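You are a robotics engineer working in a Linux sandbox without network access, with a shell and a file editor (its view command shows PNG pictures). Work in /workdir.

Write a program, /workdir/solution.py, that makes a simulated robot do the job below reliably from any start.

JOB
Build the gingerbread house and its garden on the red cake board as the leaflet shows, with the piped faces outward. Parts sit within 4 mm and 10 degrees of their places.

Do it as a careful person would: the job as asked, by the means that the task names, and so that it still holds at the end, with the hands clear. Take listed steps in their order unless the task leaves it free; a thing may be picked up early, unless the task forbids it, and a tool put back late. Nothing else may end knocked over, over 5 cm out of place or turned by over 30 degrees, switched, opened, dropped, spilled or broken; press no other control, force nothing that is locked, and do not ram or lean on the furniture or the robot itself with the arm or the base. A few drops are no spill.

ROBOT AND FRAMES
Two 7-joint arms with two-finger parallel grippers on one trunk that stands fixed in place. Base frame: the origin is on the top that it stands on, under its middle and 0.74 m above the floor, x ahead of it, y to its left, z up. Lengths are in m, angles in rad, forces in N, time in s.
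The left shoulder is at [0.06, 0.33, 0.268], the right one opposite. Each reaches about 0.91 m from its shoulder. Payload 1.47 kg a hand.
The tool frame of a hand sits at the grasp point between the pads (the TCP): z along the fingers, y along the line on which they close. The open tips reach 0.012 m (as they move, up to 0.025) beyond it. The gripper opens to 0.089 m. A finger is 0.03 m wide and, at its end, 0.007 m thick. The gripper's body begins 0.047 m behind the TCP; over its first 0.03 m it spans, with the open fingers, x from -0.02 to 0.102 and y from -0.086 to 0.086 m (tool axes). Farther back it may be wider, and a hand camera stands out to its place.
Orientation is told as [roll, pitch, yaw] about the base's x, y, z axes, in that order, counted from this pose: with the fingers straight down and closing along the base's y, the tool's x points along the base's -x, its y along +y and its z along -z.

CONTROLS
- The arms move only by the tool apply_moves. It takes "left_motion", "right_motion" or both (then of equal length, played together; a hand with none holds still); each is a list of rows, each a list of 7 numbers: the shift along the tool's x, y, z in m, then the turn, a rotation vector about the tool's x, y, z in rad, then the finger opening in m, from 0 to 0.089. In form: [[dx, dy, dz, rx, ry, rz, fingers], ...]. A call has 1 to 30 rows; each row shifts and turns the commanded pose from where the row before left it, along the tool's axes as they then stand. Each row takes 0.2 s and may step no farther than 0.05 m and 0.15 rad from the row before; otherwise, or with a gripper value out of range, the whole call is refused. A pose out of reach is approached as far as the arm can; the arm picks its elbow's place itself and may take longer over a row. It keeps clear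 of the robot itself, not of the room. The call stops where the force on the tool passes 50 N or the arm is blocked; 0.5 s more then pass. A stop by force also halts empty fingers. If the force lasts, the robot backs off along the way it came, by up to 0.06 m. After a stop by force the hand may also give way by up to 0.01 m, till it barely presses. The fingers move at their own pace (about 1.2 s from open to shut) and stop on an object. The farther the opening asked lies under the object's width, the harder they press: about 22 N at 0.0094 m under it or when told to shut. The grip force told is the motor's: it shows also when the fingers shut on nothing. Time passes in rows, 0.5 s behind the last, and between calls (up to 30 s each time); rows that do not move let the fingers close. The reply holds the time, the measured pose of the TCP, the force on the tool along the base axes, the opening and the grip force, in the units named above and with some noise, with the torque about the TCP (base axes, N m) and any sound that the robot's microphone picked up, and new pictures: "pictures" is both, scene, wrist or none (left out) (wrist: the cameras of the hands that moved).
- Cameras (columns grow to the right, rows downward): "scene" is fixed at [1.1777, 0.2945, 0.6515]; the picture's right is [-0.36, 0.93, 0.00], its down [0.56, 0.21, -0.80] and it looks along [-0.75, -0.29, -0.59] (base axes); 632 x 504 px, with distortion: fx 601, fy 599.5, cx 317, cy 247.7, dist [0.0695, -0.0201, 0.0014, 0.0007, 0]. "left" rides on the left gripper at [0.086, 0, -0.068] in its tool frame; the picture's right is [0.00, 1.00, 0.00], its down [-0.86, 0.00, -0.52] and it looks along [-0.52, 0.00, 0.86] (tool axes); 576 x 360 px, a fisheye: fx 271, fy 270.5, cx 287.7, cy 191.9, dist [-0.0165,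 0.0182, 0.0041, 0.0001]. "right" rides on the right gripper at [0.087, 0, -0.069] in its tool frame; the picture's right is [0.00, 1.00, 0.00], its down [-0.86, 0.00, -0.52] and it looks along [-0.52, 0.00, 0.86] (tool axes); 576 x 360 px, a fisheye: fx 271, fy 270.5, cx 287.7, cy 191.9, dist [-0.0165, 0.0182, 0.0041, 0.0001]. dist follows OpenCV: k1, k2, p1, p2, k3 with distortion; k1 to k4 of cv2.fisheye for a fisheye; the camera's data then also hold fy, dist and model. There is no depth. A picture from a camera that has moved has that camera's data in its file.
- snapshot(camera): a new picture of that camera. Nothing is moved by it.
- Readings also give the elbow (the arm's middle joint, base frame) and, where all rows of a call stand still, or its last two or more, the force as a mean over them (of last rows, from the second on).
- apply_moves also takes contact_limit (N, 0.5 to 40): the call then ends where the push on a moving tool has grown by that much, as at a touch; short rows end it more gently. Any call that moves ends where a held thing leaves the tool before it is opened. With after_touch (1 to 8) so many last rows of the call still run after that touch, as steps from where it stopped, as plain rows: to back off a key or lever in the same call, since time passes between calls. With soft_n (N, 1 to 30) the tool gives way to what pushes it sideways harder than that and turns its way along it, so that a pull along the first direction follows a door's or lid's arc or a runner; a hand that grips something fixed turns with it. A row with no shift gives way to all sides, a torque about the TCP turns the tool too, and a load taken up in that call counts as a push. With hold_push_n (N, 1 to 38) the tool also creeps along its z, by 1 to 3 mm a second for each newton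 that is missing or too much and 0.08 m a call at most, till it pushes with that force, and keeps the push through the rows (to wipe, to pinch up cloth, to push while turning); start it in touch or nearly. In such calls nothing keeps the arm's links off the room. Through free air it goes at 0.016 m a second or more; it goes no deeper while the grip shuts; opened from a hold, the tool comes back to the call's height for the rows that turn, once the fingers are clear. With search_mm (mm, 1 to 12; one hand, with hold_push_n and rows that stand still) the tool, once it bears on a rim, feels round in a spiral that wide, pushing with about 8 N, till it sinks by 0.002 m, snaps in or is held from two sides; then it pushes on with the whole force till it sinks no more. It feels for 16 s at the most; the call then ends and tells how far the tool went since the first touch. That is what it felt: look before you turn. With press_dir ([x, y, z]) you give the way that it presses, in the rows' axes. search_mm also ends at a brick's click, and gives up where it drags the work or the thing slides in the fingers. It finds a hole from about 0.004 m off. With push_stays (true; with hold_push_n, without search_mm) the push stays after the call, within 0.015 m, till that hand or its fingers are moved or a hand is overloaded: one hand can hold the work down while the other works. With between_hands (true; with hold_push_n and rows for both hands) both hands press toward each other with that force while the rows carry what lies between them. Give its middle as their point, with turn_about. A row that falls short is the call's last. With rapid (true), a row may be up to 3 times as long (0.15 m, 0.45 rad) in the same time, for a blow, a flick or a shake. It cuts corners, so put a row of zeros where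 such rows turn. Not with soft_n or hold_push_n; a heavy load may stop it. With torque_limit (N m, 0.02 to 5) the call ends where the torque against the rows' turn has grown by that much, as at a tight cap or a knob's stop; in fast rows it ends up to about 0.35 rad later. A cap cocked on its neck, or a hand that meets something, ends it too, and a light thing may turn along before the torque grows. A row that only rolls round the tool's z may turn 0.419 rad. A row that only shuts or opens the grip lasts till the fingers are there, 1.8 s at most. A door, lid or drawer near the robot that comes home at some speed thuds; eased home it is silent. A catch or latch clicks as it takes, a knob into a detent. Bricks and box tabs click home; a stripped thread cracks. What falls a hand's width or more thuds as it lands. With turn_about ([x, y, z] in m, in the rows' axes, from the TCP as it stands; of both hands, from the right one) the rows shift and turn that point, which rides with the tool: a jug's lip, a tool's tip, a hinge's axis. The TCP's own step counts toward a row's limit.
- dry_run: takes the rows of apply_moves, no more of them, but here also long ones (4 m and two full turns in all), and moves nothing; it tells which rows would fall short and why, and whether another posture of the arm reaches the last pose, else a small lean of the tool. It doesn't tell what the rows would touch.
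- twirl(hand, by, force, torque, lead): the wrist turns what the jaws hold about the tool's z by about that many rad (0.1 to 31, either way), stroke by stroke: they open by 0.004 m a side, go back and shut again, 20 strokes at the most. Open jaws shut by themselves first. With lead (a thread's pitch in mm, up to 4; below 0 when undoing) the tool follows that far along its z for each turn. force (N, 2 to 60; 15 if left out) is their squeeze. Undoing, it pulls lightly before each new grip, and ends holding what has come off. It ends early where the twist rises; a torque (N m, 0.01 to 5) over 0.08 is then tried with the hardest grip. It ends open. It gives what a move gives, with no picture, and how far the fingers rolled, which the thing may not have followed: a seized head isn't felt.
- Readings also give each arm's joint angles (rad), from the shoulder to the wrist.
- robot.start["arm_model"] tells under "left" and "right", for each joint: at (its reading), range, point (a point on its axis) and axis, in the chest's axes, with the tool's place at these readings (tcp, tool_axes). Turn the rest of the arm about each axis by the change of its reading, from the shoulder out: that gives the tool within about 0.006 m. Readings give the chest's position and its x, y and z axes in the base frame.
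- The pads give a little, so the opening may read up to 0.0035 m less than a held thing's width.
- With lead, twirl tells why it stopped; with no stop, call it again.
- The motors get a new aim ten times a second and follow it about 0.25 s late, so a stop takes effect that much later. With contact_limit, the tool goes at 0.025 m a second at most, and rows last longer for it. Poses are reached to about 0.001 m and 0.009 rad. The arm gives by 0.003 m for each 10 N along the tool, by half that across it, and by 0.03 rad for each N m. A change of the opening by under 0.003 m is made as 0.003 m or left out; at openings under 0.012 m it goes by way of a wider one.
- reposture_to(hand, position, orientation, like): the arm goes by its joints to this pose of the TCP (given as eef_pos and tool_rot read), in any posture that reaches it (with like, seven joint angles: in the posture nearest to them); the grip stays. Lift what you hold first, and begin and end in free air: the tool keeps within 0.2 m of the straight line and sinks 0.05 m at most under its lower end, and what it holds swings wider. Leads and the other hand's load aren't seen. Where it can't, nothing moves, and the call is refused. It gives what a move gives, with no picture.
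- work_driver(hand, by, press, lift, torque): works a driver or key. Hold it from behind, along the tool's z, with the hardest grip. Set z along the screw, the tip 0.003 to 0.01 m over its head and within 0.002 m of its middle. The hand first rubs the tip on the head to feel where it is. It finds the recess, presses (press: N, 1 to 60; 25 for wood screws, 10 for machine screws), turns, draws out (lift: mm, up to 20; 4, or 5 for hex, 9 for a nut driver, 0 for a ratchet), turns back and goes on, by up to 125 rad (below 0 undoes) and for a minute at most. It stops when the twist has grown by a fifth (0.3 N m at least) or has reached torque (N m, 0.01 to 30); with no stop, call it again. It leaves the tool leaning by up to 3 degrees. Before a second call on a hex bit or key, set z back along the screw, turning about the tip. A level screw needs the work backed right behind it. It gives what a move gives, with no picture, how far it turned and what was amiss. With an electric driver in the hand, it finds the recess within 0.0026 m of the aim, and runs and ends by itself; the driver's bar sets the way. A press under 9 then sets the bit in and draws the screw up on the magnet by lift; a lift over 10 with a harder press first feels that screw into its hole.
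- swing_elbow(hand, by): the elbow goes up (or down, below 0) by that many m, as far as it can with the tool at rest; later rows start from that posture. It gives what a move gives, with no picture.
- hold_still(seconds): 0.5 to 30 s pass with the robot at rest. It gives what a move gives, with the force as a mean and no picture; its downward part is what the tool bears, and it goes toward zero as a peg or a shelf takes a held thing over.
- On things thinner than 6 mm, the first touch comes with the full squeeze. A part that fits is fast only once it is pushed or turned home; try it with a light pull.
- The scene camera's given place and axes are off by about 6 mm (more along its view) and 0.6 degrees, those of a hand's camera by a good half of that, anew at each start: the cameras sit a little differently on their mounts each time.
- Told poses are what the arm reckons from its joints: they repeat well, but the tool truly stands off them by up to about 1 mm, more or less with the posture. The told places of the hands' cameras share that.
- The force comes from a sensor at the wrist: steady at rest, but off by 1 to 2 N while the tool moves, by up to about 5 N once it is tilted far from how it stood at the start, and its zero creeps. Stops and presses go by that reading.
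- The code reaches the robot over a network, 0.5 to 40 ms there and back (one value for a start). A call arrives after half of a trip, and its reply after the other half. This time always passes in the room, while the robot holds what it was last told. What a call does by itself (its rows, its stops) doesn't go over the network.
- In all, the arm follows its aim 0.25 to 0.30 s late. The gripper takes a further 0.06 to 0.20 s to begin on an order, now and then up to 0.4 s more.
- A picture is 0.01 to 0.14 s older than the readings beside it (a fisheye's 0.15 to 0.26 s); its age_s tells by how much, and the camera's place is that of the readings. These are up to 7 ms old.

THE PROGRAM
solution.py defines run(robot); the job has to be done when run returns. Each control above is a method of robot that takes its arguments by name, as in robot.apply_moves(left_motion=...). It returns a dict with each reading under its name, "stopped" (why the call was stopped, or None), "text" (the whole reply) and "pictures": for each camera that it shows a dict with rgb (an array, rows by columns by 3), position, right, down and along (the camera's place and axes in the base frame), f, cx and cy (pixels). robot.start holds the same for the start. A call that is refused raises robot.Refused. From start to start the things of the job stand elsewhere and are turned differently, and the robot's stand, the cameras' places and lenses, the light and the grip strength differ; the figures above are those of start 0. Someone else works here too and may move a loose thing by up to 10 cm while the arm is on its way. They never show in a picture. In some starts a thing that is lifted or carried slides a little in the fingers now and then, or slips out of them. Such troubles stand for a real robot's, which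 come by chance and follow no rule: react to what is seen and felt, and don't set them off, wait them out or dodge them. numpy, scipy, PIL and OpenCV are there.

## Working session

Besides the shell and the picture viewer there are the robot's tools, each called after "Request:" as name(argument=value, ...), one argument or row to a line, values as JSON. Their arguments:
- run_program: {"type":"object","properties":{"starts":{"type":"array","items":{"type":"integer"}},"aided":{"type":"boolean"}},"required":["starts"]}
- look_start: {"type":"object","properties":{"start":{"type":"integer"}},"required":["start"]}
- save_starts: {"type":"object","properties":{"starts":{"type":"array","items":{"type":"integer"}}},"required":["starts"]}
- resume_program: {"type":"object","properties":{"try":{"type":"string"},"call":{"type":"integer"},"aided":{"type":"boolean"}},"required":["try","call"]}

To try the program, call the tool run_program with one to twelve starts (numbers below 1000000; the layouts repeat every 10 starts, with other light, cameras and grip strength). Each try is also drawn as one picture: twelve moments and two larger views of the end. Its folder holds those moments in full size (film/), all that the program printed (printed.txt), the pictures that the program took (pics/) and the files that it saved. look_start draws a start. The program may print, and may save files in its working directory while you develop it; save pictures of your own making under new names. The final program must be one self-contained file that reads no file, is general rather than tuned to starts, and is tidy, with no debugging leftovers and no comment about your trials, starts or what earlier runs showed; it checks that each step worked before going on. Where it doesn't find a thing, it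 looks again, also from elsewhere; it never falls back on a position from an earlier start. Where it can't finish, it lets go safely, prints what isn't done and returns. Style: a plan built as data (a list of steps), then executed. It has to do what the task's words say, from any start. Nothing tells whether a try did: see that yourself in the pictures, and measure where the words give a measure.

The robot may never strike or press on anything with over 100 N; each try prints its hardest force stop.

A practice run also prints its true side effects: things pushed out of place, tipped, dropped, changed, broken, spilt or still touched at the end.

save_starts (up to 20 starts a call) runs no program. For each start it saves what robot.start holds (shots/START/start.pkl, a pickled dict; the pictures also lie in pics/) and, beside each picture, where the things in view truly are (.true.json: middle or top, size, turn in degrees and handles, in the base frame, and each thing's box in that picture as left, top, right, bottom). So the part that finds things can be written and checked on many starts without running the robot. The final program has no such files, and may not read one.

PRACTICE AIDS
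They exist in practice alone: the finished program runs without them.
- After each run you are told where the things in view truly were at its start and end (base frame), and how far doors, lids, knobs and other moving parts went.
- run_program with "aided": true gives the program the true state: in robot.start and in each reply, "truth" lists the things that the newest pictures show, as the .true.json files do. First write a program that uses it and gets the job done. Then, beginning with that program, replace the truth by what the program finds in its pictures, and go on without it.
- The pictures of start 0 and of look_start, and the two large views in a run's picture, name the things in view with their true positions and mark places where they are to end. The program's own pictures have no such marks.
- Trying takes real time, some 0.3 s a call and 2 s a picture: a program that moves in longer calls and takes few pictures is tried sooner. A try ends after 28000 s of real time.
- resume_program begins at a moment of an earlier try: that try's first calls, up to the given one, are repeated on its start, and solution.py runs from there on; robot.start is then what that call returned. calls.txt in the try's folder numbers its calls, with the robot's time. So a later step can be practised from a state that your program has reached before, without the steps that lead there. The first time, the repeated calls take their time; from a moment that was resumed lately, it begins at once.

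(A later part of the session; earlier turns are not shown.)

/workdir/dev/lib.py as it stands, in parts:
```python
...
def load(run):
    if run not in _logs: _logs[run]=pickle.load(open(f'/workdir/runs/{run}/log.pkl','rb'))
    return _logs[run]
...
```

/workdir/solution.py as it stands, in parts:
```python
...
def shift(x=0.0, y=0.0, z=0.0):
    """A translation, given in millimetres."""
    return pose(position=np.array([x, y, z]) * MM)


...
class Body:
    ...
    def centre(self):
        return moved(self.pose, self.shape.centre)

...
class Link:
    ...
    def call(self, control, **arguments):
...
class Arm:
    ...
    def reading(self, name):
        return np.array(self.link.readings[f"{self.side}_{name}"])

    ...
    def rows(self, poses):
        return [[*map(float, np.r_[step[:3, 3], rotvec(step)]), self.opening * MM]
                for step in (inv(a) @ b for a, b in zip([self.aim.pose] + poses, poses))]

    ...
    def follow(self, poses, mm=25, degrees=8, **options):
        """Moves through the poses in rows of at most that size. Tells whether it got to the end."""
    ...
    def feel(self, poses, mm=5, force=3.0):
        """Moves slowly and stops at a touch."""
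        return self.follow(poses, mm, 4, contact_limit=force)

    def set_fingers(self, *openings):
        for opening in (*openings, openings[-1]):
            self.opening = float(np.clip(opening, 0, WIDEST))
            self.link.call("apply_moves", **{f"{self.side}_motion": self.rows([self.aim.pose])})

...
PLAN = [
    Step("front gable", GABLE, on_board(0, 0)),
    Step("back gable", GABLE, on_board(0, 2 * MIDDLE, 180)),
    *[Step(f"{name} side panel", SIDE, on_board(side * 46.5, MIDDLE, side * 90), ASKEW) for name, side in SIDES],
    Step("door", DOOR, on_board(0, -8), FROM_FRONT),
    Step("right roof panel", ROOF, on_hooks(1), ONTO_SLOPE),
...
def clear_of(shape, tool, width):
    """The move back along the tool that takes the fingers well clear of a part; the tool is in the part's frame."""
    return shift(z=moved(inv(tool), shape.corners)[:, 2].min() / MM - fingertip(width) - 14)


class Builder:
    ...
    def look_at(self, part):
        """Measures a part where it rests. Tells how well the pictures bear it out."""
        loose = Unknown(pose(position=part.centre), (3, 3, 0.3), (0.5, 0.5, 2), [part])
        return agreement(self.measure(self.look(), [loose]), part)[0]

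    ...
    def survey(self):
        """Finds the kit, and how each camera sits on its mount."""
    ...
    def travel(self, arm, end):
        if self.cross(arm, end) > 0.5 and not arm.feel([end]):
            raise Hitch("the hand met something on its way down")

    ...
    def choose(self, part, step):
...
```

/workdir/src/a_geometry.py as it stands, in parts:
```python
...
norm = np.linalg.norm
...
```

```bash
cd /workdir && for r in 0 2 5 7; do grep RES runs/016_start$r/log.txt | sed 's/^.*RES//' ; done | sort -s -t')' -k1,1 | cut -c1-190; cat > dev/gr3.py <<'E'
import pickle,glob,sys,os,collections
# all other face grips: asked 2.5 or 3
for pat in sys.argv[1:]:
  for d in sorted(glob.glob(f'/workdir/runs/{pat}*')):
    s,l=pickle.load(open(d+'/log.pkl','rb')); out=[]; cur={}
    for n,(c,a,r) in enumerate(l):
        for h in('left','right'):
            m=a.get(h+'_motion')
            if c=='apply_moves' and m:
                if m[0][6]<.004: cur.setdefault(h,[]).append(r[h+'_grip_force'])
                elif h in cur:
                    F=cur.pop(h); G=[F[0]]
                    for f in F:
                        if abs(f-G[-1])>3: G.append(f)
                    out.append(h[0]+'>'.join('%.0f'%g for g in G))
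    print(d[-2:],' '.join(out))
E
python dev/gr3.py 017 018
```

```text
 (12.2, 6.1) 1 1 2 1 2 2 2 0 1 2
 (12.2, 6.1) 0 0 0 0 0 1 0 1 0 0
 (12.2, 6.1) 2 1 1 1 1 0 0 0 0 0
 (12.2, 6.1) 1 0 0 0 0 2 1 1 1 1
 (12.5, 9.3, 6.1) 0 0 1 2 1 2 1 2 1 0
 (12.5, 9.3, 6.1) 2 0 1 1 2 1 0 0 1 0
 (12.5, 9.3, 6.1) 3 2 2 2 3 0 2 0 0 2
 (12.5, 9.3, 6.1) 2 0 1 1 2 0 1 0 0 0
 (12.5, 9.3, 6.1, 3.0) 2>19 2>19 1>18 0>18 2>19 3>19 1>18 2>8* 0>18 0>8
 (12.5, 9.3, 6.1, 3.0) 2>27 0>26 2>26 0>27 1>27 0>13 0>26 2>27 0>0 2>27
 (12.5, 9.3, 6.1, 3.0) 2>25 2>26 2>26 1>25 2>25 0>27 2>27 0>27 0>10 0>27
 (12.5, 9.3, 6.1, 3.0) 2>26 2>26 0>25 0>11 1>28 0>27 2>25 1>25 2>26 0>10
 (13, 10, 4) 4 4 4 4 4 4 4 4 4 4
 (13, 10, 4) 5 5 5 5 5 5 6 5 5 5
 (13, 10, 4) 15 6 6 6 5 5 6 5 5 5
 (13, 10, 4) 5 5 5 6 5 6 5 6 5 5
 (13, 9.8, 6.6, 3.5) 2>19 1>19 2>19 1>19 0>7 2>18 2>19 1>18 1>19 0>7
 (13, 9.8, 6.6, 3.5) 0>22 0>16 0>25 0>8 0>8 1>26 1>27 0>1 0>9 0>8
 (13, 9.8, 6.6, 3.5) 2>24 0>27 1>25 0>10 1>25 1>27 1>26 0>27 0>22 0>21
 (13, 9.8, 6.6, 3.5) 1>26 0>26 0>25 1>25 1>26 0>8 2>25 0>25 2>26 2>26
 (14, 10.5, 4) 6 4 4 4 4 3 19 4 3 3
 (14, 10.5, 4) 24 5 5 5 5 7 5 5 6 5
 (14, 10.5, 4) 15 18 21 6 6 23 5 6 5 5
 (14, 10.5, 4) 8 5 5 6 6 8 6 6 6 5
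 (14, 11, 5) 18 4 4 4 4 18 18 4 2 3
 (14, 11, 5) 6 5 5 6 5 5 5 5 6 5
 (14, 11, 5) 6 6 6 5 6 6 5 6 4 5
 (14, 11, 5) 5 5 5 5 6 6 6 6 6 6
 (14, 6.1, 3.0) 1>19 1>19 1>19 1>19 1>19 2>18 2>19 2>7 1>18 1>18
 (14, 6.1, 3.0) 0>26 0>10 0>10 0>27 0>26 1>24 1>26 0>27 0>26 0>26
 (14, 6.1, 3.0) 2>24 2>25 1>25 1>25 1>25 0>26 0>26 0>27 0>27 0>27
 (14, 6.1, 3.0) 1>24 1>25 1>26 0>26 1>26 2>24 1>25 2>25 2>25 1>25
 (14, 6.4, 3.3) 1>19 0>19 0>18 0>18 0>7 2>18 2>18 0>18 0>19 0>6
 (14, 6.4, 3.3) 1>26 0>26 0>26 0>24 0>16 0>22 0>10 0>27 0>27 0>27
 (14, 6.4, 3.3) 1>24 1>24 2>25 1>25 1>25 1>25 0>27 0>27 0>26 0>27
 (14, 6.4, 3.3) 0>21 1>25 0>10 1>25 0>25 0>22 1>25 1>25 1>25 1>26
 (15, 12, 4) 5 5 5 5 4 5 5 5 4 4
 (15, 12, 4) 5 5 5 5 5 5 5 5 5 5
 (15, 12, 4) 16 6 6 6 5 5 6 5 6 5
 (15, 12, 4) 6 5 5 6 5 5 6 6 6 6
 (16, 6.1) 2 0 0 0 0 2 2 2 3 3
 (16, 6.1) 0 0 0 0 0 0 0 0 0 0
 (16, 6.1) 3 0 0 0 0 0 0 0 0 0
 (16, 6.1) 0 0 0 0 0 0 0 0 0 0
 (20, 6.2) 0 1 0 1 1 3 0 2 0 0
 (20, 6.2) 0 0 0 0 0 0 0 0 0 0
 (20, 6.2) 0 2 2 2 2 0 0 0 0 0
 (20, 6.2) 2 0 0 0 0 1 2 2 3 2
21 l26 l26 r25 l26 l12 l12
24 r25 l26 r12 l11 l12 l12
26 r11 l11>0>11 l12 r25 l10 l12 l10
27 l23>3>24 l24 l26 l22 l22 l23
30 r23 l25 r24 l24 l26 l24
31 l12 l26 r26 l26 l26 l26
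32 l23 l22 r24 l22 l24 l23
33 l11 l11 r12 l11 l12 l12
34 r10 l11 r11 l11 l12 l10>0 l12
35 r26 l11 r26 l26 l26 l12
36 r11>15 r24 l26 r12 l26 l26 l26
37 l25 l25 l12 l12 l25 l25
38 r10 l25 r10 l12 l26 l9
39 l11 l26>12 r26 l26 l26 l25
40 r12 l26 r12 l25 l25 l12
43 l26 l26 r26 l25 l27 l25
```

```bash
cd /workdir && cat > dev/exp4.py <<'E'

def _run(robot):
    import os
    b = Builder(robot); b.survey()
    rng = np.random.default_rng(int.from_bytes(os.urandom(4), 'big'))
    R = [(12.5, 9.3, 6.1), (12.9, 9.7, 6.5), (10.2, 6.4), (13, 10, 4), (12, 4), (6.4,), (5,), (12.5, -5.5), (-5,), (10, -5.5), (10, 5.5), (9, -5.9)]
    res = {r: [] for r in R}; free = {r: [] for r in R}
    def order(arm, o):
        arm.opening = abs(o); t = b.link.readings['time_s']
        P = [arm.aim.pose] if o > 0 else [arm.aim.pose @ shift(z=-.3), arm.aim.pose]
        rep = b.link.call("apply_moves", **{f"{arm.side}_motion": arm.rows(P)})
        return (round(arm.width, 1), float(arm.reading('grip_force')), round(rep['time_s'] - t, 1), bool(rep['stopped']))
    for name in ('right forked tree', 'right pointed tree'):
        step = next(s for s in PLAN if s.name == name)
        part = max((p for p in b.parts if p.shape is step.shape), key=lambda p: p.centre[1])
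        move = b.choose(part, step); arm = move.arm
        above = move.pick @ clear_of(part.shape, move.pick, 7)
        arm.opening = 21
        b.travel(arm, part.pose @ above); b.look_at(part)
        for k in range(2):
            for r in R: free[r].append([order(arm, o) for o in (19, *r, abs(r[-1]))])
        arm.set_fingers(21)
        arm.feel([part.pose @ above, part.pose @ move.pick])
        for rnd in range(9):
            for r in R:
                arm.opening = 19
                order(arm, 19); y = rng.normal() * .4
                arm.follow([part.pose @ move.pick @ shift(y=y)])
                res[r].append([(round(arm.width, 1), y, 0, 0)] + [order(arm, o) for o in (*r, abs(r[-1]))])
        arm.set_fingers(20); arm.follow([part.pose @ above], 6)
    pickle.dump((res, free), open('res.pkl', 'wb'))
E
./build.sh; cat dev/exp4.py >> solution.py; cat build.sh; grep -h -o "w [67]\.[0-9] [12][0-9]\.[0-9]" runs/01*_start{0,1,2,3,5,7}/log.txt -H | awk '{split($1,a,"/"); if ($3>m[a[2]]) m[a[2]]=$3} END {for (k in m) print k, m[k]}' | sort
```

```text
1435 solution.py
#!/bin/bash
cd /workdir
if [ "$1" = final ]; then cat src/[a-y]_*.py > solution.py; else cat src/[a-z]_*.py > solution.py; fi
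python -c "import solution" && wc -l solution.py; rm -rf __pycache__
010_start0 22.1
010_start5 28.0
010_start7 27.2
011_start0 22.0
011_start2 24.9
011_start5 28.0
012_start5 27.6
013_start0 10.0
013_start2 12.6
013_start3 26.7
013_start7 25.9
014_start2 12.7
014_start3 26.8
014_start7 25.9
016_start0 19.4
016_start5 27.3
016_start7 26.9grep: runs/01*_start1/log.txt: No such file or directory
```

Request:
run_program(
  starts=[0],
  aided=true,
)

```text
start 0: the program ran to its end; ended at 1427 s after 1321 calls; force stops 0; side effects: wg tree1 broken; picture: runs/019_start0/film.png
truly, at the start (base frame, m): red cake board middle [0.458, 0.094, 0.02], turned 45.0 degrees; gingerbread gable middle [0.217, 0.004, 0.058], turned 45.0 degrees; gingerbread gable middle [0.552, 0.334, 0.058], turned 45.0 degrees; gingerbread roof panel middle [0.262, -0.042, 0.043], turned 45.0 degrees; gingerbread roof panel middle [0.597, 0.288, 0.043], turned 45.0 degrees; gingerbread side panel middle [0.329, -0.067, 0.036], turned 45.0 degrees; gingerbread side panel middle [0.621, 0.22, 0.036], turned 45.0 degrees; chocolate door middle [0.187, -0.116, 0.033], turned 45.0 degrees; forked tree biscuit middle [0.258, -0.137, 0.043], turned 45.0 degrees; pointed tree biscuit middle [0.311, -0.177, 0.052], turned 45.0 degrees; gingerbread fence middle [0.378, -0.11, 0.026], turned 45.0 degrees; forked tree biscuit middle [0.693, 0.29, 0.043], turned 45.0 degrees; pointed tree biscuit middle [0.731, 0.237, 0.052], turned 45.0 degrees; gingerbread fence middle [0.663, 0.17, 0.026], turned 45.0 degrees; wafer roll middle [0.573, -0.023, 0.019], turned -45.0 degrees; yellow fruit drop middle [0.431, -0.149, 0.021], turned 45.0 degrees
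truly, at the end (base frame, m): red cake board middle [0.458, 0.094, 0.02], turned 45.0 degrees; gingerbread gable middle [0.217, 0.004, 0.058], turned 45.0 degrees; gingerbread gable middle [0.552, 0.334, 0.058], turned 45.0 degrees; gingerbread roof panel middle [0.262, -0.042, 0.043], turned 45.0 degrees; gingerbread roof panel middle [0.597, 0.288, 0.043], turned 45.0 degrees; gingerbread side panel middle [0.329, -0.067, 0.036], turned 45.0 degrees; gingerbread side panel middle [0.621, 0.22, 0.036], turned 45.0 degrees; chocolate door middle [0.187, -0.116, 0.033], turned 45.0 degrees; forked tree biscuit middle [0.258, -0.137, 0.043], turned 45.0 degrees; pointed tree biscuit middle [0.311, -0.177, 0.052], turned 45.0 degrees; gingerbread fence middle [0.378, -0.11, 0.026], turned 45.0 degrees; forked tree biscuit middle [27.718, 44.195, -60.707], turned 44.0 degrees; pointed tree biscuit middle [0.73, 0.236, 0.052], turned 45.0 degrees; gingerbread fence middle [0.663, 0.17, 0.026], turned 45.0 degrees; wafer roll middle [0.573, -0.023, 0.019], turned -45.0 degrees; yellow fruit drop middle [0.431, -0.149, 0.021], turned 45.0 degrees
real 1087 cpu 22
```

```bash
cd /workdir && grep crash runs/019_start0/log.txt | cut -c1-30,120-; python - <<'E'
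import pickle
res,free=pickle.load(open('/workdir/runs/019_start0/res.pkl','rb'))
for r in res:
    print(r,'free',' | '.join(' '.join('%.1f/%.1f'%(x[0],x[2]) for x in t[1:-1])+' %.1f'%t[-1][0] for t in free[r]))
    print('     ',' '.join('%.1f/%.0f%s/%.1f'%(t[-1][0],t[-1][1],'' if abs(t[-1][1]-t[-2][1])<2 else '(%.0f)'%t[-2][1],t[-2][2]) for t in res[r]))
E
```

```text
[275  343.5]       apply l 1    {'heard': 'crash'}
(12.5, 9.3, 6.1) free 12.0/1.0 8.5/1.3 6.0/1.4 6.0 | 12.0/1.0 9.9/1.3 6.0/1.4 6.0 | 12.4/1.0 9.2/1.3 6.4/1.4 6.4 | 12.9/1.0 9.2/1.3 6.4/1.4 6.4
      6.9/18/1.4 7.1/3/1.3 7.1/18/1.3 5.5/0/1.3 6.9/0/1.4 6.9/0/1.3 6.4/0/1.3 7.1/0/1.3 6.0/0/1.3 7.1/0/1.3 7.1/3/1.3 7.1/2/1.4 7.1/0/1.3 7.1/1/1.3 7.1/3/1.4 7.1/1/1.4 7.1/0/1.3 7.1/0/1.3
(12.9, 9.7, 6.5) free 13.1/1.0 9.9/1.4 6.0/1.3 6.0 | 13.1/0.9 9.9/1.4 5.5/1.3 5.5 | 13.1/1.0 8.7/1.4 5.5/1.5 5.5 | 12.4/0.9 8.7/1.4 6.9/1.3 6.9
      7.1/0/1.3 7.1/1/1.3 7.1/0/1.3 7.1/0/1.3 6.9/0/1.4 6.4/0/1.4 5.5/0/1.3 5.5/0/1.4 5.5/0/1.3 7.1/2/1.4 7.1/0/1.4 7.1/3/1.3 7.1/2/1.3 7.1/3/1.4 7.1/2/1.3 6.9/2/1.3 7.1/3/1.3 7.1/2/1.3
(10.2, 6.4) free 9.9/1.0 6.4/1.3 6.4 | 9.7/1.0 7.1/1.3 7.1 | 10.3/1.0 6.0/1.4 6.0 | 9.7/1.2 7.1/1.3 7.1
      7.1/15/1.3 7.1/3/1.3 7.6/2/1.5 6.0/0/1.3 6.9/0/1.6 6.4/0/1.6 5.5/0/1.2 7.1/0/1.4 7.1/0/1.4 7.1/0/1.4 7.1/1/1.4 7.1/0/1.4 7.1/2/1.5 7.1/3/1.4 7.1/1/1.4 7.1/4/1.4 7.1/2/1.3 7.1/0/1.4
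(13, 10, 4) free 12.4/1.0 8.7/1.3 3.7/1.2 3.7 | 13.1/1.2 10.3/1.3 4.4/1.0 4.4 | 13.1/1.0 9.9/1.3 4.4/1.4 4.4 | 13.1/1.0 9.9/1.3 4.4/1.0 4.4
      6.9/5/1.2 6.9/5/1.0 11.3/13(22)/1.0 3.2/0/1.0 3.9/0/0.9 4.4/0/0.9 3.7/0/1.2 3.9/0/1.0 3.9/0/0.9 7.1/6/1.0 7.1/6/1.0 7.1/5/0.9 6.9/6/1.0 7.1/7/1.0 7.1/6/1.0 7.1/6/1.0 7.1/7/0.9 7.1/6/1.0
(12, 4) free 11.5/1.0 3.7/1.2 3.7 | 11.5/1.0 3.2/0.9 3.2 | 12.4/0.9 4.8/1.0 4.8 | 12.4/1.0 4.8/1.0 4.8
      7.1/7/1.0 6.9/7/1.2 3.9/0/1.0 4.8/0/1.2 3.9/0/1.2 4.8/0/0.9 3.2/0/1.0 4.4/0/1.3 3.9/0/1.0 6.9/7/0.9 7.1/7/0.9 7.1/7/1.0 6.9/8/0.9 7.1/7/0.9 7.1/7/0.9 7.1/7/0.9 7.1/7/1.0 7.1/7/0.9
(6.4,) free 5.3/1.0 5.3 | 6.4/1.2 6.4 | 6.0/1.2 6.0 | 6.0/1.2 6.0
      7.1/3/1.1 6.9/3/1.2 6.4/0/1.1 5.5/0/1.2 6.0/0/1.2 6.0/0/1.2 6.9/0/1.1 6.4/0/1.2 6.4/0/1.2 7.1/0/1.2 7.1/0/1.2 7.1/0/1.2 7.1/0/1.6 7.1/0/1.2 7.1/0/1.2 7.1/0/1.2 7.1/0/1.2 7.1/0/1.2
(5,) free 4.8/1.2 4.8 | 5.3/1.0 5.3 | 6.0/1.2 6.0 | 5.5/1.2 5.5
      6.9/19/1.2 6.9/19/1.0 4.8/0/1.2 5.3/0/1.0 3.9/0/1.2 3.9/0/1.2 5.3/0/1.2 5.3/0/1.2 4.8/0/1.2 7.1/4/1.1 7.1/5/1.1 7.1/5/1.1 6.9/5/1.2 7.1/5/1.0 7.1/5/1.2 7.1/4/1.2 7.1/5/1.2 7.1/4/1.2
(12.5, -5.5) free 12.9/1.0 5.5/1.2 5.5 | 12.0/1.0 6.4/1.2 6.4 | 12.9/1.2 5.5/1.2 5.5 | 12.9/1.0 5.5/1.2 5.5
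      6.9/4/1.4 6.9/5/1.4 6.0/0/1.2 4.4/0/1.2 6.4/0/1.2 6.0/0/1.1 4.8/0/1.2 4.4/0/1.2 6.0/0/1.4 7.1/3/1.2 7.1/3/1.1 7.1/3/1.2 7.1/3/1.2 7.1/3/1.1 7.1/3/1.4 7.1/3/1.4 7.1/3/1.2 7.1/3/1.2
(-5,) free 5.5/1.4 5.5 | 4.8/1.1 4.8 | 5.5/1.4 5.5 | 5.3/1.4 5.3
      7.1/3/1.2 6.9/3/1.4 5.5/0/1.4 5.3/0/1.4 4.8/0/1.4 6.0/0/1.4 5.5/0/1.4 4.8/0/1.4 3.9/0/1.4 7.1/3/1.4 6.9/18/1.4 6.9/19/1.6 6.9/18/1.6 6.9/19/1.4 7.1/18/1.6 7.1/18/1.3 7.1/18/1.4 6.9/18/1.4
(10, -5.5) free 8.7/1.2 5.3/1.5 5.3 | 9.7/1.0 5.3/1.6 5.3 | 8.7/1.2 6.4/1.5 6.4 | 9.9/1.0 6.0/1.6 6.0
      7.1/2/1.4 7.1/4/1.5 4.8/0/1.4 4.8/0/1.1 4.8/0/1.6 5.3/0/1.6 6.4/0/1.5 4.8/0/1.3 6.0/0/1.4 7.1/3/1.6 7.1/3/1.4 6.9/18/1.8 7.1/3/1.6 7.1/4/1.4 7.1/4/1.4 7.1/19/2.0 7.1/5/1.4 7.1/4/1.6
(10, 5.5) free 10.3/1.0 4.8/1.0 4.8 | 9.9/1.0 5.3/1.2 5.3 | 8.7/1.2 6.0/1.3 6.0 | 9.9/0.9 6.4/1.4 6.4
      6.9/3/1.2 6.9/5/1.4 4.8/0/1.2 4.8/0/1.3 6.0/0/1.1 4.8/0/1.0 4.8/0/0.9 4.8/0/1.2 4.8/0/1.2 7.1/3/1.3 7.1/5/1.2 7.1/4/1.2 7.1/3/1.4 7.1/3/1.5 7.1/19/1.6 7.1/3/2.2 7.1/4/1.2 7.1/3/1.2
(9, -5.9) free 9.7/1.2 6.0/1.5 6.0 | 8.5/1.2 6.9/1.5 6.9 | 9.9/1.0 5.5/1.6 5.5 | 8.7/1.2 5.5/1.5 5.5
      6.9/18(9)/1.0 6.9/5/1.6 6.0/0/1.6 6.9/0/1.5 6.9/0/1.5 5.3/0/1.6 5.3/0/1.5 6.4/0/1.5 5.5/0/1.6 7.1/4/1.5 6.9/18/1.6 6.9/18/1.5 7.1/4/1.5 6.9/18/0.9 6.9/17/1.6 7.1/3/1.5 6.9/18/1.6 7.1/4/1.6
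```

```bash
cd /workdir && cat > dev/gr4.py <<'E'
import pickle,glob,sys,os,collections
for pat in sys.argv[1:]:
  for d in sorted(glob.glob(f'/workdir/runs/{pat}*')):
    s,l=pickle.load(open(d+'/log.pkl','rb')); out=[]; cur={}
    for n,(c,a,r) in enumerate(l):
        for h in('left','right'):
            m=a.get(h+'_motion')
            if c=='apply_moves' and m:
                o=round(m[0][6]*1e3,1)
                if o in(25,15,56,16.5,2.5): cur.setdefault(h,[o,r['time_s']-l[n-1][2]['time_s'],l[n-1][2][h+'_width']*1e3]).append(r[h+'_grip_force'])
                elif h in cur:
                    o,T,w,*F=cur.pop(h); G=[F[0]]
                    for f in F:
                        if abs(f-G[-1])>3: G.append(f)
                    out.append((o,('%.1f:'%w if o==2.5 else '')+'>'.join('%.0f'%g for g in G)+'/%.1f'%T))
    print(d[-2:],' | '.join(' '.join(x for k,x in out if k==o) for o in (2.5,25,56,16.5)))
E
python dev/gr4.py 017 018;  python - <<'E'
import pickle
res,free=pickle.load(open('/workdir/runs/019_start0/res.pkl','rb'))
for r in [(12.5, 9.3, 6.1),(10.2, 6.4),(13,10,4),(5,),(-5,),(10,-5.5),(10,5.5),(9,-5.9)]:
    print(r,' '.join('%+.1f,%.1f:%.0f'%(t[0][1],t[-3][0],t[-2][1]) for i,t in enumerate(res[r]) if i<3 or i>8))
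E
```

```text
21 21.2:26/1.7 21.2:26/1.6 20.4:25/1.9 21.2:26/1.6 20.8:12/1.2 20.8:12/1.2 | 14/1.7 | 5/1.2 6/1.2 | 7/1.1 7/1.2 6/1.2 6/1.2
24 20.4:25/1.9 21.2:26/1.9 20.8:12/1.2 20.8:11/1.1 20.8:12/1.4 20.8:12/1.1 | 14/1.9 | 5/1.1 5/1.2 | 8/1.8 6/1.2 8/1.7 8/1.7
26 20.9:11/1.2 20.9:11>0>11/1.1 20.9:12/1.3 20.4:25/1.9 21.1:10/1.2 20.9:12/1.1 21.1:10/1.2 | 12/1.1 | 5/1.1 5/1.1 | 7/1.2 5>0/1.2 7/1.2 7/1.2
27 20.5:23>3>24/1.3 21.3:24/1.2 21.3:26/1.7 20.5:22/1.4 20.5:22/1.4 21.3:23/1.4 | 17/1.4 | 6/1.9 7/1.8 | 10/1.4 11/1.7 10/1.3 8/1.7
30 21.1:23/1.6 20.9:25/1.7 21.1:24/1.4 20.4:24/1.3 21.1:26/1.8 20.4:24/1.5 | 17/1.8 | 7/1.9 6/1.9 | 10/1.4 3/1.2 10/1.1 10/1.6
31 20.7:12/1.2 20.5:26/1.8 21.2:26/1.9 21.2:26/1.6 20.7:26/1.7 21.2:26/1.7 | 13/1.7 | 7/1.7 4/1.2 | 7/1.2 6/1.1 8/1.7 7/1.1
32 21.3:23/1.7 20.7:22/1.4 21.3:24/1.9 21.3:22/1.9 20.7:24/1.9 20.7:23/1.9 | 14/1.7 | 6/1.7 6/1.6 | 10/1.7 10/1.7 9/1.7 7/1.7
33 20.8:11/1.3 21.2:11/1.4 20.8:12/1.2 20.8:11/1.2 20.8:12/1.2 20.8:12/1.2 | 13/1.7 | 5/1.2 5/1.1 | 7/1.1 5/1.2 8/1.6 5/1.1
34 21.1:10/1.1 20.8:11/1.2 21.1:11/1.2 20.8:11/1.2 20.8:12/1.4 21.1:10>0/1.1 20.8:12/1.2 | 13/1.1 14/2.0 |  | 
35 21.1:26/1.7 20.7:11/1.1 21.5:26/1.6 20.4:26/1.6 21.1:26/1.6 20.7:12/1.2 | 11/1.9 | 5/1.1 5/1.1 | 6/1.1 4>0/1.1 7/1.2 5/1.1 5/1.1
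36 20.7:11>15/1.4 20.4:24/1.2 20.4:26/1.8 20.7:12/1.2 20.7:26/1.8 20.4:26/1.8 21.3:26/1.9 | 13/1.7 |  | 
37 20.3:25/2.2 20.6:25/1.7 20.6:12/1.2 20.6:12/1.1 20.3:25/1.7 21.3:25/1.8 | 14/1.9 |  | 
38 21.1:10/1.1 20.3:25/1.6 21.1:10/1.2 20.8:12/1.1 20.3:26/1.7 21.1:9/1.2 | 10/1.4 | 6/1.1 4/1.1 | 6/1.1 7/1.1 7/1.1 5/1.2
39 20.7:11/1.2 20.7:26>12/1.9 21.3:26/1.6 21.3:26/1.6 21.3:26/1.9 20.4:25/1.7 | 12/1.1 | 4/1.2 5/1.1 | 7/1.2 8/1.1 7/1.2 7/0.9
40 20.8:12/1.1 21.1:26/1.7 20.8:12/1.3 20.5:25/1.8 21.1:25/1.9 20.8:12/1.2 | 13/1.8 |  | 
43 20.3:26/1.6 21.1:26/1.8 21.1:26/1.9 20.3:25/1.9 21.1:27/1.6 21.1:25/1.8 | 13/1.9 | 5/1.1 5/1.1 | 8/1.7 7/1.2 8/1.6 8/1.7
(12.5, 9.3, 6.1) -0.5,9.7:18 +0.5,8.7:3 -0.3,9.7:18 -0.2,9.2:0 -0.0,9.7:3 -0.9,9.7:2 +0.5,8.5:0 +0.2,9.7:0 -0.6,8.7:3 +0.1,8.5:0 +0.4,9.7:0 +0.3,8.5:1
(10.2, 6.4) -0.6,9.9:15 -0.5,9.9:2 -0.8,10.3:2 -0.3,9.7:0 -0.2,10.3:2 +0.4,9.7:0 +0.6,9.7:2 -0.5,9.7:3 -0.8,9.7:1 -0.9,9.7:3 +0.8,9.7:2 -0.4,9.9:1
(13, 10, 4) +0.2,9.9:5 -0.4,9.9:6 -0.2,10.3:22 +0.5,9.9:6 +0.6,9.9:6 +0.4,9.9:6 -0.4,9.7:6 -0.1,9.7:7 -0.5,9.9:6 +0.4,9.7:6 +0.0,9.7:7 -0.6,9.9:6
(5,) +0.1,18.9:19 -0.0,18.9:19 +0.4,18.4:0 +0.3,19.1:4 +0.2,19.1:5 -0.3,19.1:4 -0.3,19.1:4 +0.1,19.1:4 -0.3,19.1:4 +0.6,19.1:5 -0.7,19.1:5 +0.0,19.1:4
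(-5,) -0.4,18.9:3 +1.0,18.9:2 -0.2,18.9:0 -0.2,18.9:2 -0.2,18.9:18 +0.0,18.9:19 -0.1,18.9:19 +0.2,18.9:18 +0.1,18.9:18 +0.5,18.9:19 +0.1,18.9:18 +0.3,18.9:19
(10, -5.5) +0.1,9.9:3 +0.7,9.7:4 +0.0,9.7:0 -0.1,9.7:4 +0.5,9.9:3 -0.4,9.9:18 +0.1,9.9:3 +0.6,9.9:4 -0.1,9.9:3 -0.3,9.9:18 -0.2,9.9:5 -0.9,9.9:4
(10, 5.5) +0.4,9.7:4 +0.6,9.7:4 +0.6,9.7:0 -0.3,9.7:3 -0.5,9.7:4 +0.2,9.9:5 +0.4,9.7:3 -0.4,9.7:4 +0.0,9.7:19 +0.4,9.9:2 +0.3,9.7:4 +0.9,9.7:2
(9, -5.9) +0.3,9.7:9 -0.0,9.7:4 -0.1,8.0:0 +0.2,9.7:4 +0.3,9.2:18 -0.3,9.7:18 +0.1,9.7:4 -0.2,9.7:16 -0.1,8.5:17 -0.2,9.7:3 -0.3,9.7:18 -0.5,9.7:4
```

```bash
cd /workdir && python - <<'E'
import pickle,collections
for st in (0,2,5,7):
    s,l=pickle.load(open(f'/workdir/runs/016_start{st}/log.pkl','rb')); D=collections.defaultdict(list); seq=[]
    for n,(c,a,r) in enumerate(l):
        for h in('left','right'):
            m=a.get(h+'_motion')
            if c=='apply_moves' and m and len(m)==1 and not a.get('pictures'):
                o=round(m[0][6]*1e3,1)
                seq=[] if o==24 else seq+[o]
                if 3.9<o<7: D[tuple(seq)].append('%.1f/%.0f/%.1f'%(r[h+'_width']*1e3,r[h+'_grip_force'],r['time_s']-l[n-1][2]['time_s']))
    for k in [(14,10.5,4),(14,11,5),(12.2,6.1),(14,6.1),(12.5,9.3,6.1),(15,12,4)]: print(st,k,' '.join(D[k]))
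E
```

```text
0 (14, 10.5, 4) 6.9/6/1.0 6.4/4/1.0 6.4/4/1.0 6.4/4/1.0 6.4/4/1.0 6.9/3/1.0 6.4/19/0.9 6.9/4/0.9 6.9/3/1.0 6.9/3/1.4
0 (14, 11, 5) 6.4/18/1.6 6.4/4/1.1 6.4/4/0.9 6.4/4/1.0 6.4/4/0.9 6.4/18/1.0 6.4/18/1.0 6.9/4/1.0 6.9/2/1.0 6.9/3/0.9
0 (12.2, 6.1) 6.9/1/1.0 6.9/1/1.0 6.4/2/1.0 6.4/1/1.0 6.4/2/1.4 6.9/2/1.0 6.9/2/1.0 6.9/0/0.9 6.9/1/1.2 6.9/2/1.2
0 (14, 6.1) 6.9/1/1.0 6.9/1/1.2 6.4/1/1.2 6.4/1/1.0 6.4/1/1.2 6.9/2/1.0 6.9/2/1.0 6.9/2/1.2 6.9/1/1.0 6.9/1/1.2
0 (12.5, 9.3, 6.1) 7.1/0/1.4 6.9/2/1.3 6.9/0/1.4 6.4/2/1.3 6.9/1/1.4 6.9/1/1.3 6.4/2/1.3 6.9/0/1.4 6.9/1/1.3 6.4/2/1.4 6.9/2/1.4 6.9/3/1.3 6.9/1/1.4 6.9/1/1.3 6.9/2/1.3 6.9/2/1.4 6.9/1/1.4 6.9/0/1.3 6.9/0/1.3 6.9/0/1.4
0 (15, 12, 4) 6.4/5/1.0 6.4/5/0.9 6.4/5/1.0 6.4/5/1.2 6.4/4/0.9 6.9/5/1.2 6.9/5/1.0 6.9/5/1.2 6.4/4/1.0 6.4/4/1.3
2 (14, 10.5, 4) 5.9/24/0.9 5.5/5/0.9 5.5/5/0.9 5.5/5/0.9 5.5/5/1.0 6.6/7/1.2 5.9/5/1.1 5.5/5/0.9 5.5/6/1.1 5.5/5/0.9
2 (14, 11, 5) 5.9/6/0.9 5.5/5/1.0 5.5/5/1.0 5.5/6/0.9 5.5/5/1.2 6.6/5/1.0 5.9/5/0.9 5.5/5/0.9 5.5/6/0.9 5.5/5/0.9
2 (12.2, 6.1) 5.9/0/0.9 5.9/0/0.9 5.9/0/0.9 5.9/0/0.9 5.9/0/0.9 6.2/1/0.9 5.9/0/1.1 5.9/1/0.9 5.9/0/1.0 5.9/0/0.9
2 (14, 6.1) 5.9/0/0.9 5.9/0/1.1 5.9/0/0.9 5.9/0/0.9 5.9/0/0.9 6.2/1/0.9 5.9/1/1.0 5.9/0/0.9 5.9/0/0.9 5.9/0/0.9
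2 (12.5, 9.3, 6.1) 5.9/2/1.2 5.5/2/1.2 6.2/0/1.2 5.9/0/1.2 5.5/1/1.2 5.5/2/1.2 5.5/1/1.3 5.9/0/1.2 5.5/2/1.2 5.9/1/1.2 5.9/1/1.2 6.6/0/1.3 6.6/0/1.2 6.2/0/1.2 6.6/0/1.2 5.9/2/1.2 5.9/1/1.2 5.9/0/1.3 6.6/0/1.2 5.9/2/1.2
2 (15, 12, 4) 5.5/5/1.0 5.5/5/1.1 5.5/5/0.9 5.5/5/1.1 5.5/5/1.0 5.9/5/1.1 5.5/5/1.1 5.5/5/1.1 5.5/5/0.9 5.5/5/0.9
5 (14, 10.5, 4) 6.7/15/0.9 6.0/18/0.9 6.0/21/1.0 6.5/6/1.1 6.5/6/0.9 6.0/23/0.9 5.6/5/0.9 5.6/6/0.9 5.6/5/1.0 5.6/5/0.9
5 (14, 11, 5) 6.5/6/1.3 6.5/6/0.9 6.5/6/0.9 6.5/5/0.9 6.5/6/0.9 6.5/6/0.9 5.6/5/0.9 5.6/6/0.9 5.6/4/0.9 5.6/5/1.1
5 (12.2, 6.1) 6.7/2/1.1 6.5/1/0.9 6.5/1/0.9 6.5/1/0.9 6.5/1/0.9 6.0/0/0.9 6.0/0/0.9 6.0/0/0.9 6.0/0/0.9 6.0/0/1.2
5 (14, 6.1) 6.7/2/1.0 6.5/2/0.9 6.5/1/1.0 6.5/1/1.1 6.5/1/0.9 6.0/0/0.9 6.0/0/0.9 6.0/0/1.2 6.0/0/0.9 6.0/0/0.9
5 (12.5, 9.3, 6.1) 6.5/3/1.2 6.7/2/1.2 6.5/2/1.2 6.5/2/1.2 6.5/2/1.3 6.5/2/1.3 6.5/2/1.2 6.5/1/1.2 6.5/3/1.2 6.5/2/1.2 6.0/0/1.2 6.7/0/1.2 6.0/2/1.2 6.0/2/1.2 6.7/0/1.3 6.0/0/1.2 6.0/0/1.5 6.0/0/1.2 6.0/2/1.3 6.7/0/1.2
5 (15, 12, 4) 6.5/16/1.0 6.5/6/0.9 6.5/6/1.1 6.5/6/0.9 6.5/5/1.3 6.0/5/1.2 5.6/6/1.1 5.6/5/0.9 5.6/6/1.1 5.6/5/1.1
7 (14, 10.5, 4) 6.8/8/1.0 6.0/5/1.0 6.0/5/1.0 6.0/6/1.0 6.0/6/1.0 6.8/8/1.0 6.0/6/1.0 6.0/6/1.0 6.0/6/1.0 6.0/5/1.2
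7 (14, 11, 5) 6.8/5/1.0 6.0/5/0.9 6.0/5/1.0 6.0/5/1.0 6.0/6/1.0 6.8/6/1.2 6.0/6/1.2 6.0/6/1.0 6.0/6/1.0 6.0/6/1.2
7 (12.2, 6.1) 6.4/1/1.2 6.4/0/1.2 6.4/0/1.0 6.4/0/1.0 6.4/0/0.9 6.4/2/1.0 6.4/1/1.0 6.4/1/1.2 6.4/1/1.0 6.4/1/1.0
7 (14, 6.1) 6.8/1/1.0 6.4/1/1.0 6.4/1/1.0 6.4/0/1.0 6.4/1/1.0 6.8/2/1.0 6.4/1/1.0 6.4/2/1.2 6.4/2/0.9 6.4/1/1.0
7 (12.5, 9.3, 6.1) 6.4/2/1.3 6.4/2/1.4 6.4/0/1.4 6.0/2/1.4 6.0/1/1.4 6.4/0/1.4 6.0/1/1.4 6.8/0/1.3 6.0/2/1.3 6.0/1/1.3 6.8/0/1.3 6.8/0/1.4 6.4/1/1.3 6.4/2/1.3 6.4/0/1.4 6.4/1/1.4 6.8/0/1.4 6.4/2/1.4 7.2/0/1.3 6.8/0/1.3
7 (15, 12, 4) 6.0/6/1.0 6.0/5/1.2 6.0/5/1.0 6.0/6/1.2 6.0/5/1.0 6.0/5/1.0 6.0/6/1.0 6.0/6/1.0 6.0/6/1.2 6.0/6/1.2
```

```bash
cd /workdir && python - <<'E'
import pickle,collections
for st in (0,2,5):
    s,l=pickle.load(open(f'/workdir/runs/016_start{st}/log.pkl','rb')); D=collections.defaultdict(list); seq=[]
    for n,(c,a,r) in enumerate(l):
        for h in('left','right'):
            m=a.get(h+'_motion')
            if c=='apply_moves' and m and len(m)==1 and not a.get('pictures'):
                o=round(m[0][6]*1e3,1)
                seq=[] if o==24 else seq+[o]
                import numpy as np
                if 3.9<o<7: D[tuple(seq)].append('%.1f>%.1f:%.0fN,%.1f'%(l[n-1][2][h+'_width']*1e3,r[h+'_width']*1e3,r[h+'_grip_force'],np.linalg.norm(np.subtract(r[h+'_contact_force'],l[n-1][2][h+'_contact_force']))))
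    for k in [(14,10.5,4),(14,11,5)]: print(st,k,' '.join(D[k]))
print(l[200][2]['text'][:1500])
E
```

```text
0 (14, 10.5, 4) 9.9>6.9:6N,0.1 9.9>6.4:4N,0.2 9.9>6.4:4N,0.4 9.9>6.4:4N,0.1 9.9>6.4:4N,0.1 10.3>6.9:3N,1.9 10.3>6.4:19N,0.1 10.3>6.9:4N,0.2 10.3>6.9:3N,0.3 10.3>6.9:3N,0.1
0 (14, 11, 5) 10.8>6.4:18N,0.1 11.3>6.4:4N,0.2 11.3>6.4:4N,0.2 11.3>6.4:4N,0.2 11.3>6.4:4N,0.4 10.8>6.4:18N,0.2 10.8>6.4:18N,0.2 11.3>6.9:4N,0.1 10.3>6.9:2N,0.3 11.3>6.9:3N,0.2
2 (14, 10.5, 4) 10.1>5.9:24N,0.1 10.9>5.5:5N,0.2 10.9>5.5:5N,0.4 10.9>5.5:5N,0.1 10.9>5.5:5N,0.2 10.9>6.6:7N,0.4 10.9>5.9:5N,0.1 10.9>5.5:5N,0.4 10.9>5.5:6N,0.2 10.9>5.5:5N,0.2
2 (14, 11, 5) 10.9>5.9:6N,0.4 10.9>5.5:5N,0.2 10.9>5.5:5N,0.3 10.9>5.5:6N,0.1 10.9>5.5:5N,0.2 11.3>6.6:5N,0.2 10.9>5.9:5N,0.3 10.9>5.5:5N,0.1 10.9>5.5:6N,0.3 10.9>5.5:5N,0.2
5 (14, 10.5, 4) 10.0>6.7:15N,0.1 10.8>6.0:18N,0.1 10.8>6.0:21N,0.1 10.8>6.5:6N,0.2 10.8>6.5:6N,0.2 10.0>6.0:23N,0.2 10.0>5.6:5N,0.3 10.8>5.6:6N,0.5 10.8>5.6:5N,0.2 10.8>5.6:5N,0.4
5 (14, 11, 5) 10.8>6.5:6N,0.1 10.8>6.5:6N,0.3 10.8>6.5:6N,0.1 10.8>6.5:5N,0.1 10.8>6.5:6N,0.2 10.8>6.5:6N,0.2 10.8>5.6:5N,0.3 10.8>5.6:6N,0.5 10.8>5.6:4N,0.5 10.8>5.6:5N,0.2
time_s: 263.8
left_eef_pos: [0.6119, 0.1919, 0.0627]
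left_tool_rot: [0.002, 0.002, 0.759]
left_contact_force: [-0.4, -0.1, 0.0]
left_mean force: [-0.36, -0.03, 0.02]
left_wrist_torque: [0.01, -0.05, 0.01]
left_width: 0.0139
left_grip_force: 0.1
left_joint angles: [-0.175, 0.592, 0.48, 1.799, -0.351, 0.84, -1.909]
left_elbow: [0.263, 0.3409, 0.4852]
right_eef_pos: [0.4403, -0.2086, 0.1502]
right_tool_rot: [0.004, -0.382, 1.655]
right_contact_force: [0.0, 0.3, -0.9]
right_mean force: [0.27, 0.24, -0.84]
right_wrist_torque: [0.0, 0.01, 0.0]
right_width: 0.0888
right_grip_force: 0.2
right_joint angles: [0.585, -0.141, -0.44, 2.457, 0.438, 0.841, 1.335]
right_elbow: [0.0767, -0.3461, 0.565]
left joints allow a turn about the tool's z of: [1.571, -5.76]
chest position: [0.0001, -0.0001, 0.2681]
chest axes: [[1.0, 0.0, 0.0], [0.0, 1.0, 0.0], [0.0, 0.0, 1.0]]
```

```bash
cd /workdir && cat > dev/exp5.py <<'E'

def _run(robot):
    import os
    b = Builder(robot); b.survey()
    rng = np.random.default_rng(int.from_bytes(os.urandom(4), 'big'))
    res = []
    def order(arm, o):
        arm.opening = float(o); t = b.link.readings['time_s']
        rep = b.link.call("apply_moves", **{f"{arm.side}_motion": arm.rows([arm.aim.pose])})
        return (round(arm.width, 1), float(arm.reading('grip_force')), round(rep['time_s'] - t, 1), 'heard' in rep)
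    for name, sgn in (('right forked tree', 1), ('right pointed tree', 1), ('left forked tree', -1), ('left pointed tree', -1)):
        step = next(s for s in PLAN if s.name == name)
        part = max((p for p in b.parts if p.shape is step.shape), key=lambda p: sgn * p.centre[1])
        move = b.choose(part, step); arm = move.arm
        above = move.pick @ clear_of(part.shape, move.pick, 7)
        arm.opening = 21
        b.travel(arm, part.pose @ above); b.look_at(part)
        arm.feel([part.pose @ above, part.pose @ move.pick])
        for k, ask in enumerate([6.5] * 10 + [6.2] * 30 + [5.9] * 30 + [5.6] * 30 + [4.4] * 20):
            start = rng.uniform(11, 14); y = 0
            if k % 5 == 0:
                order(arm, 14); arm.follow([part.pose @ move.pick @ shift(y=rng.normal() * .4)]); order(arm, 19)
            p = order(arm, start); r = order(arm, ask)
            res.append((name, arm.side, ask, start, p[0], *r))
            if r[3]: break
        arm.set_fingers(20); arm.follow([part.pose @ above], 6)
    pickle.dump(res, open('res.pkl', 'wb'))
E
./build.sh; cat dev/exp5.py >> solution.py
```

```text
1435 solution.py
```

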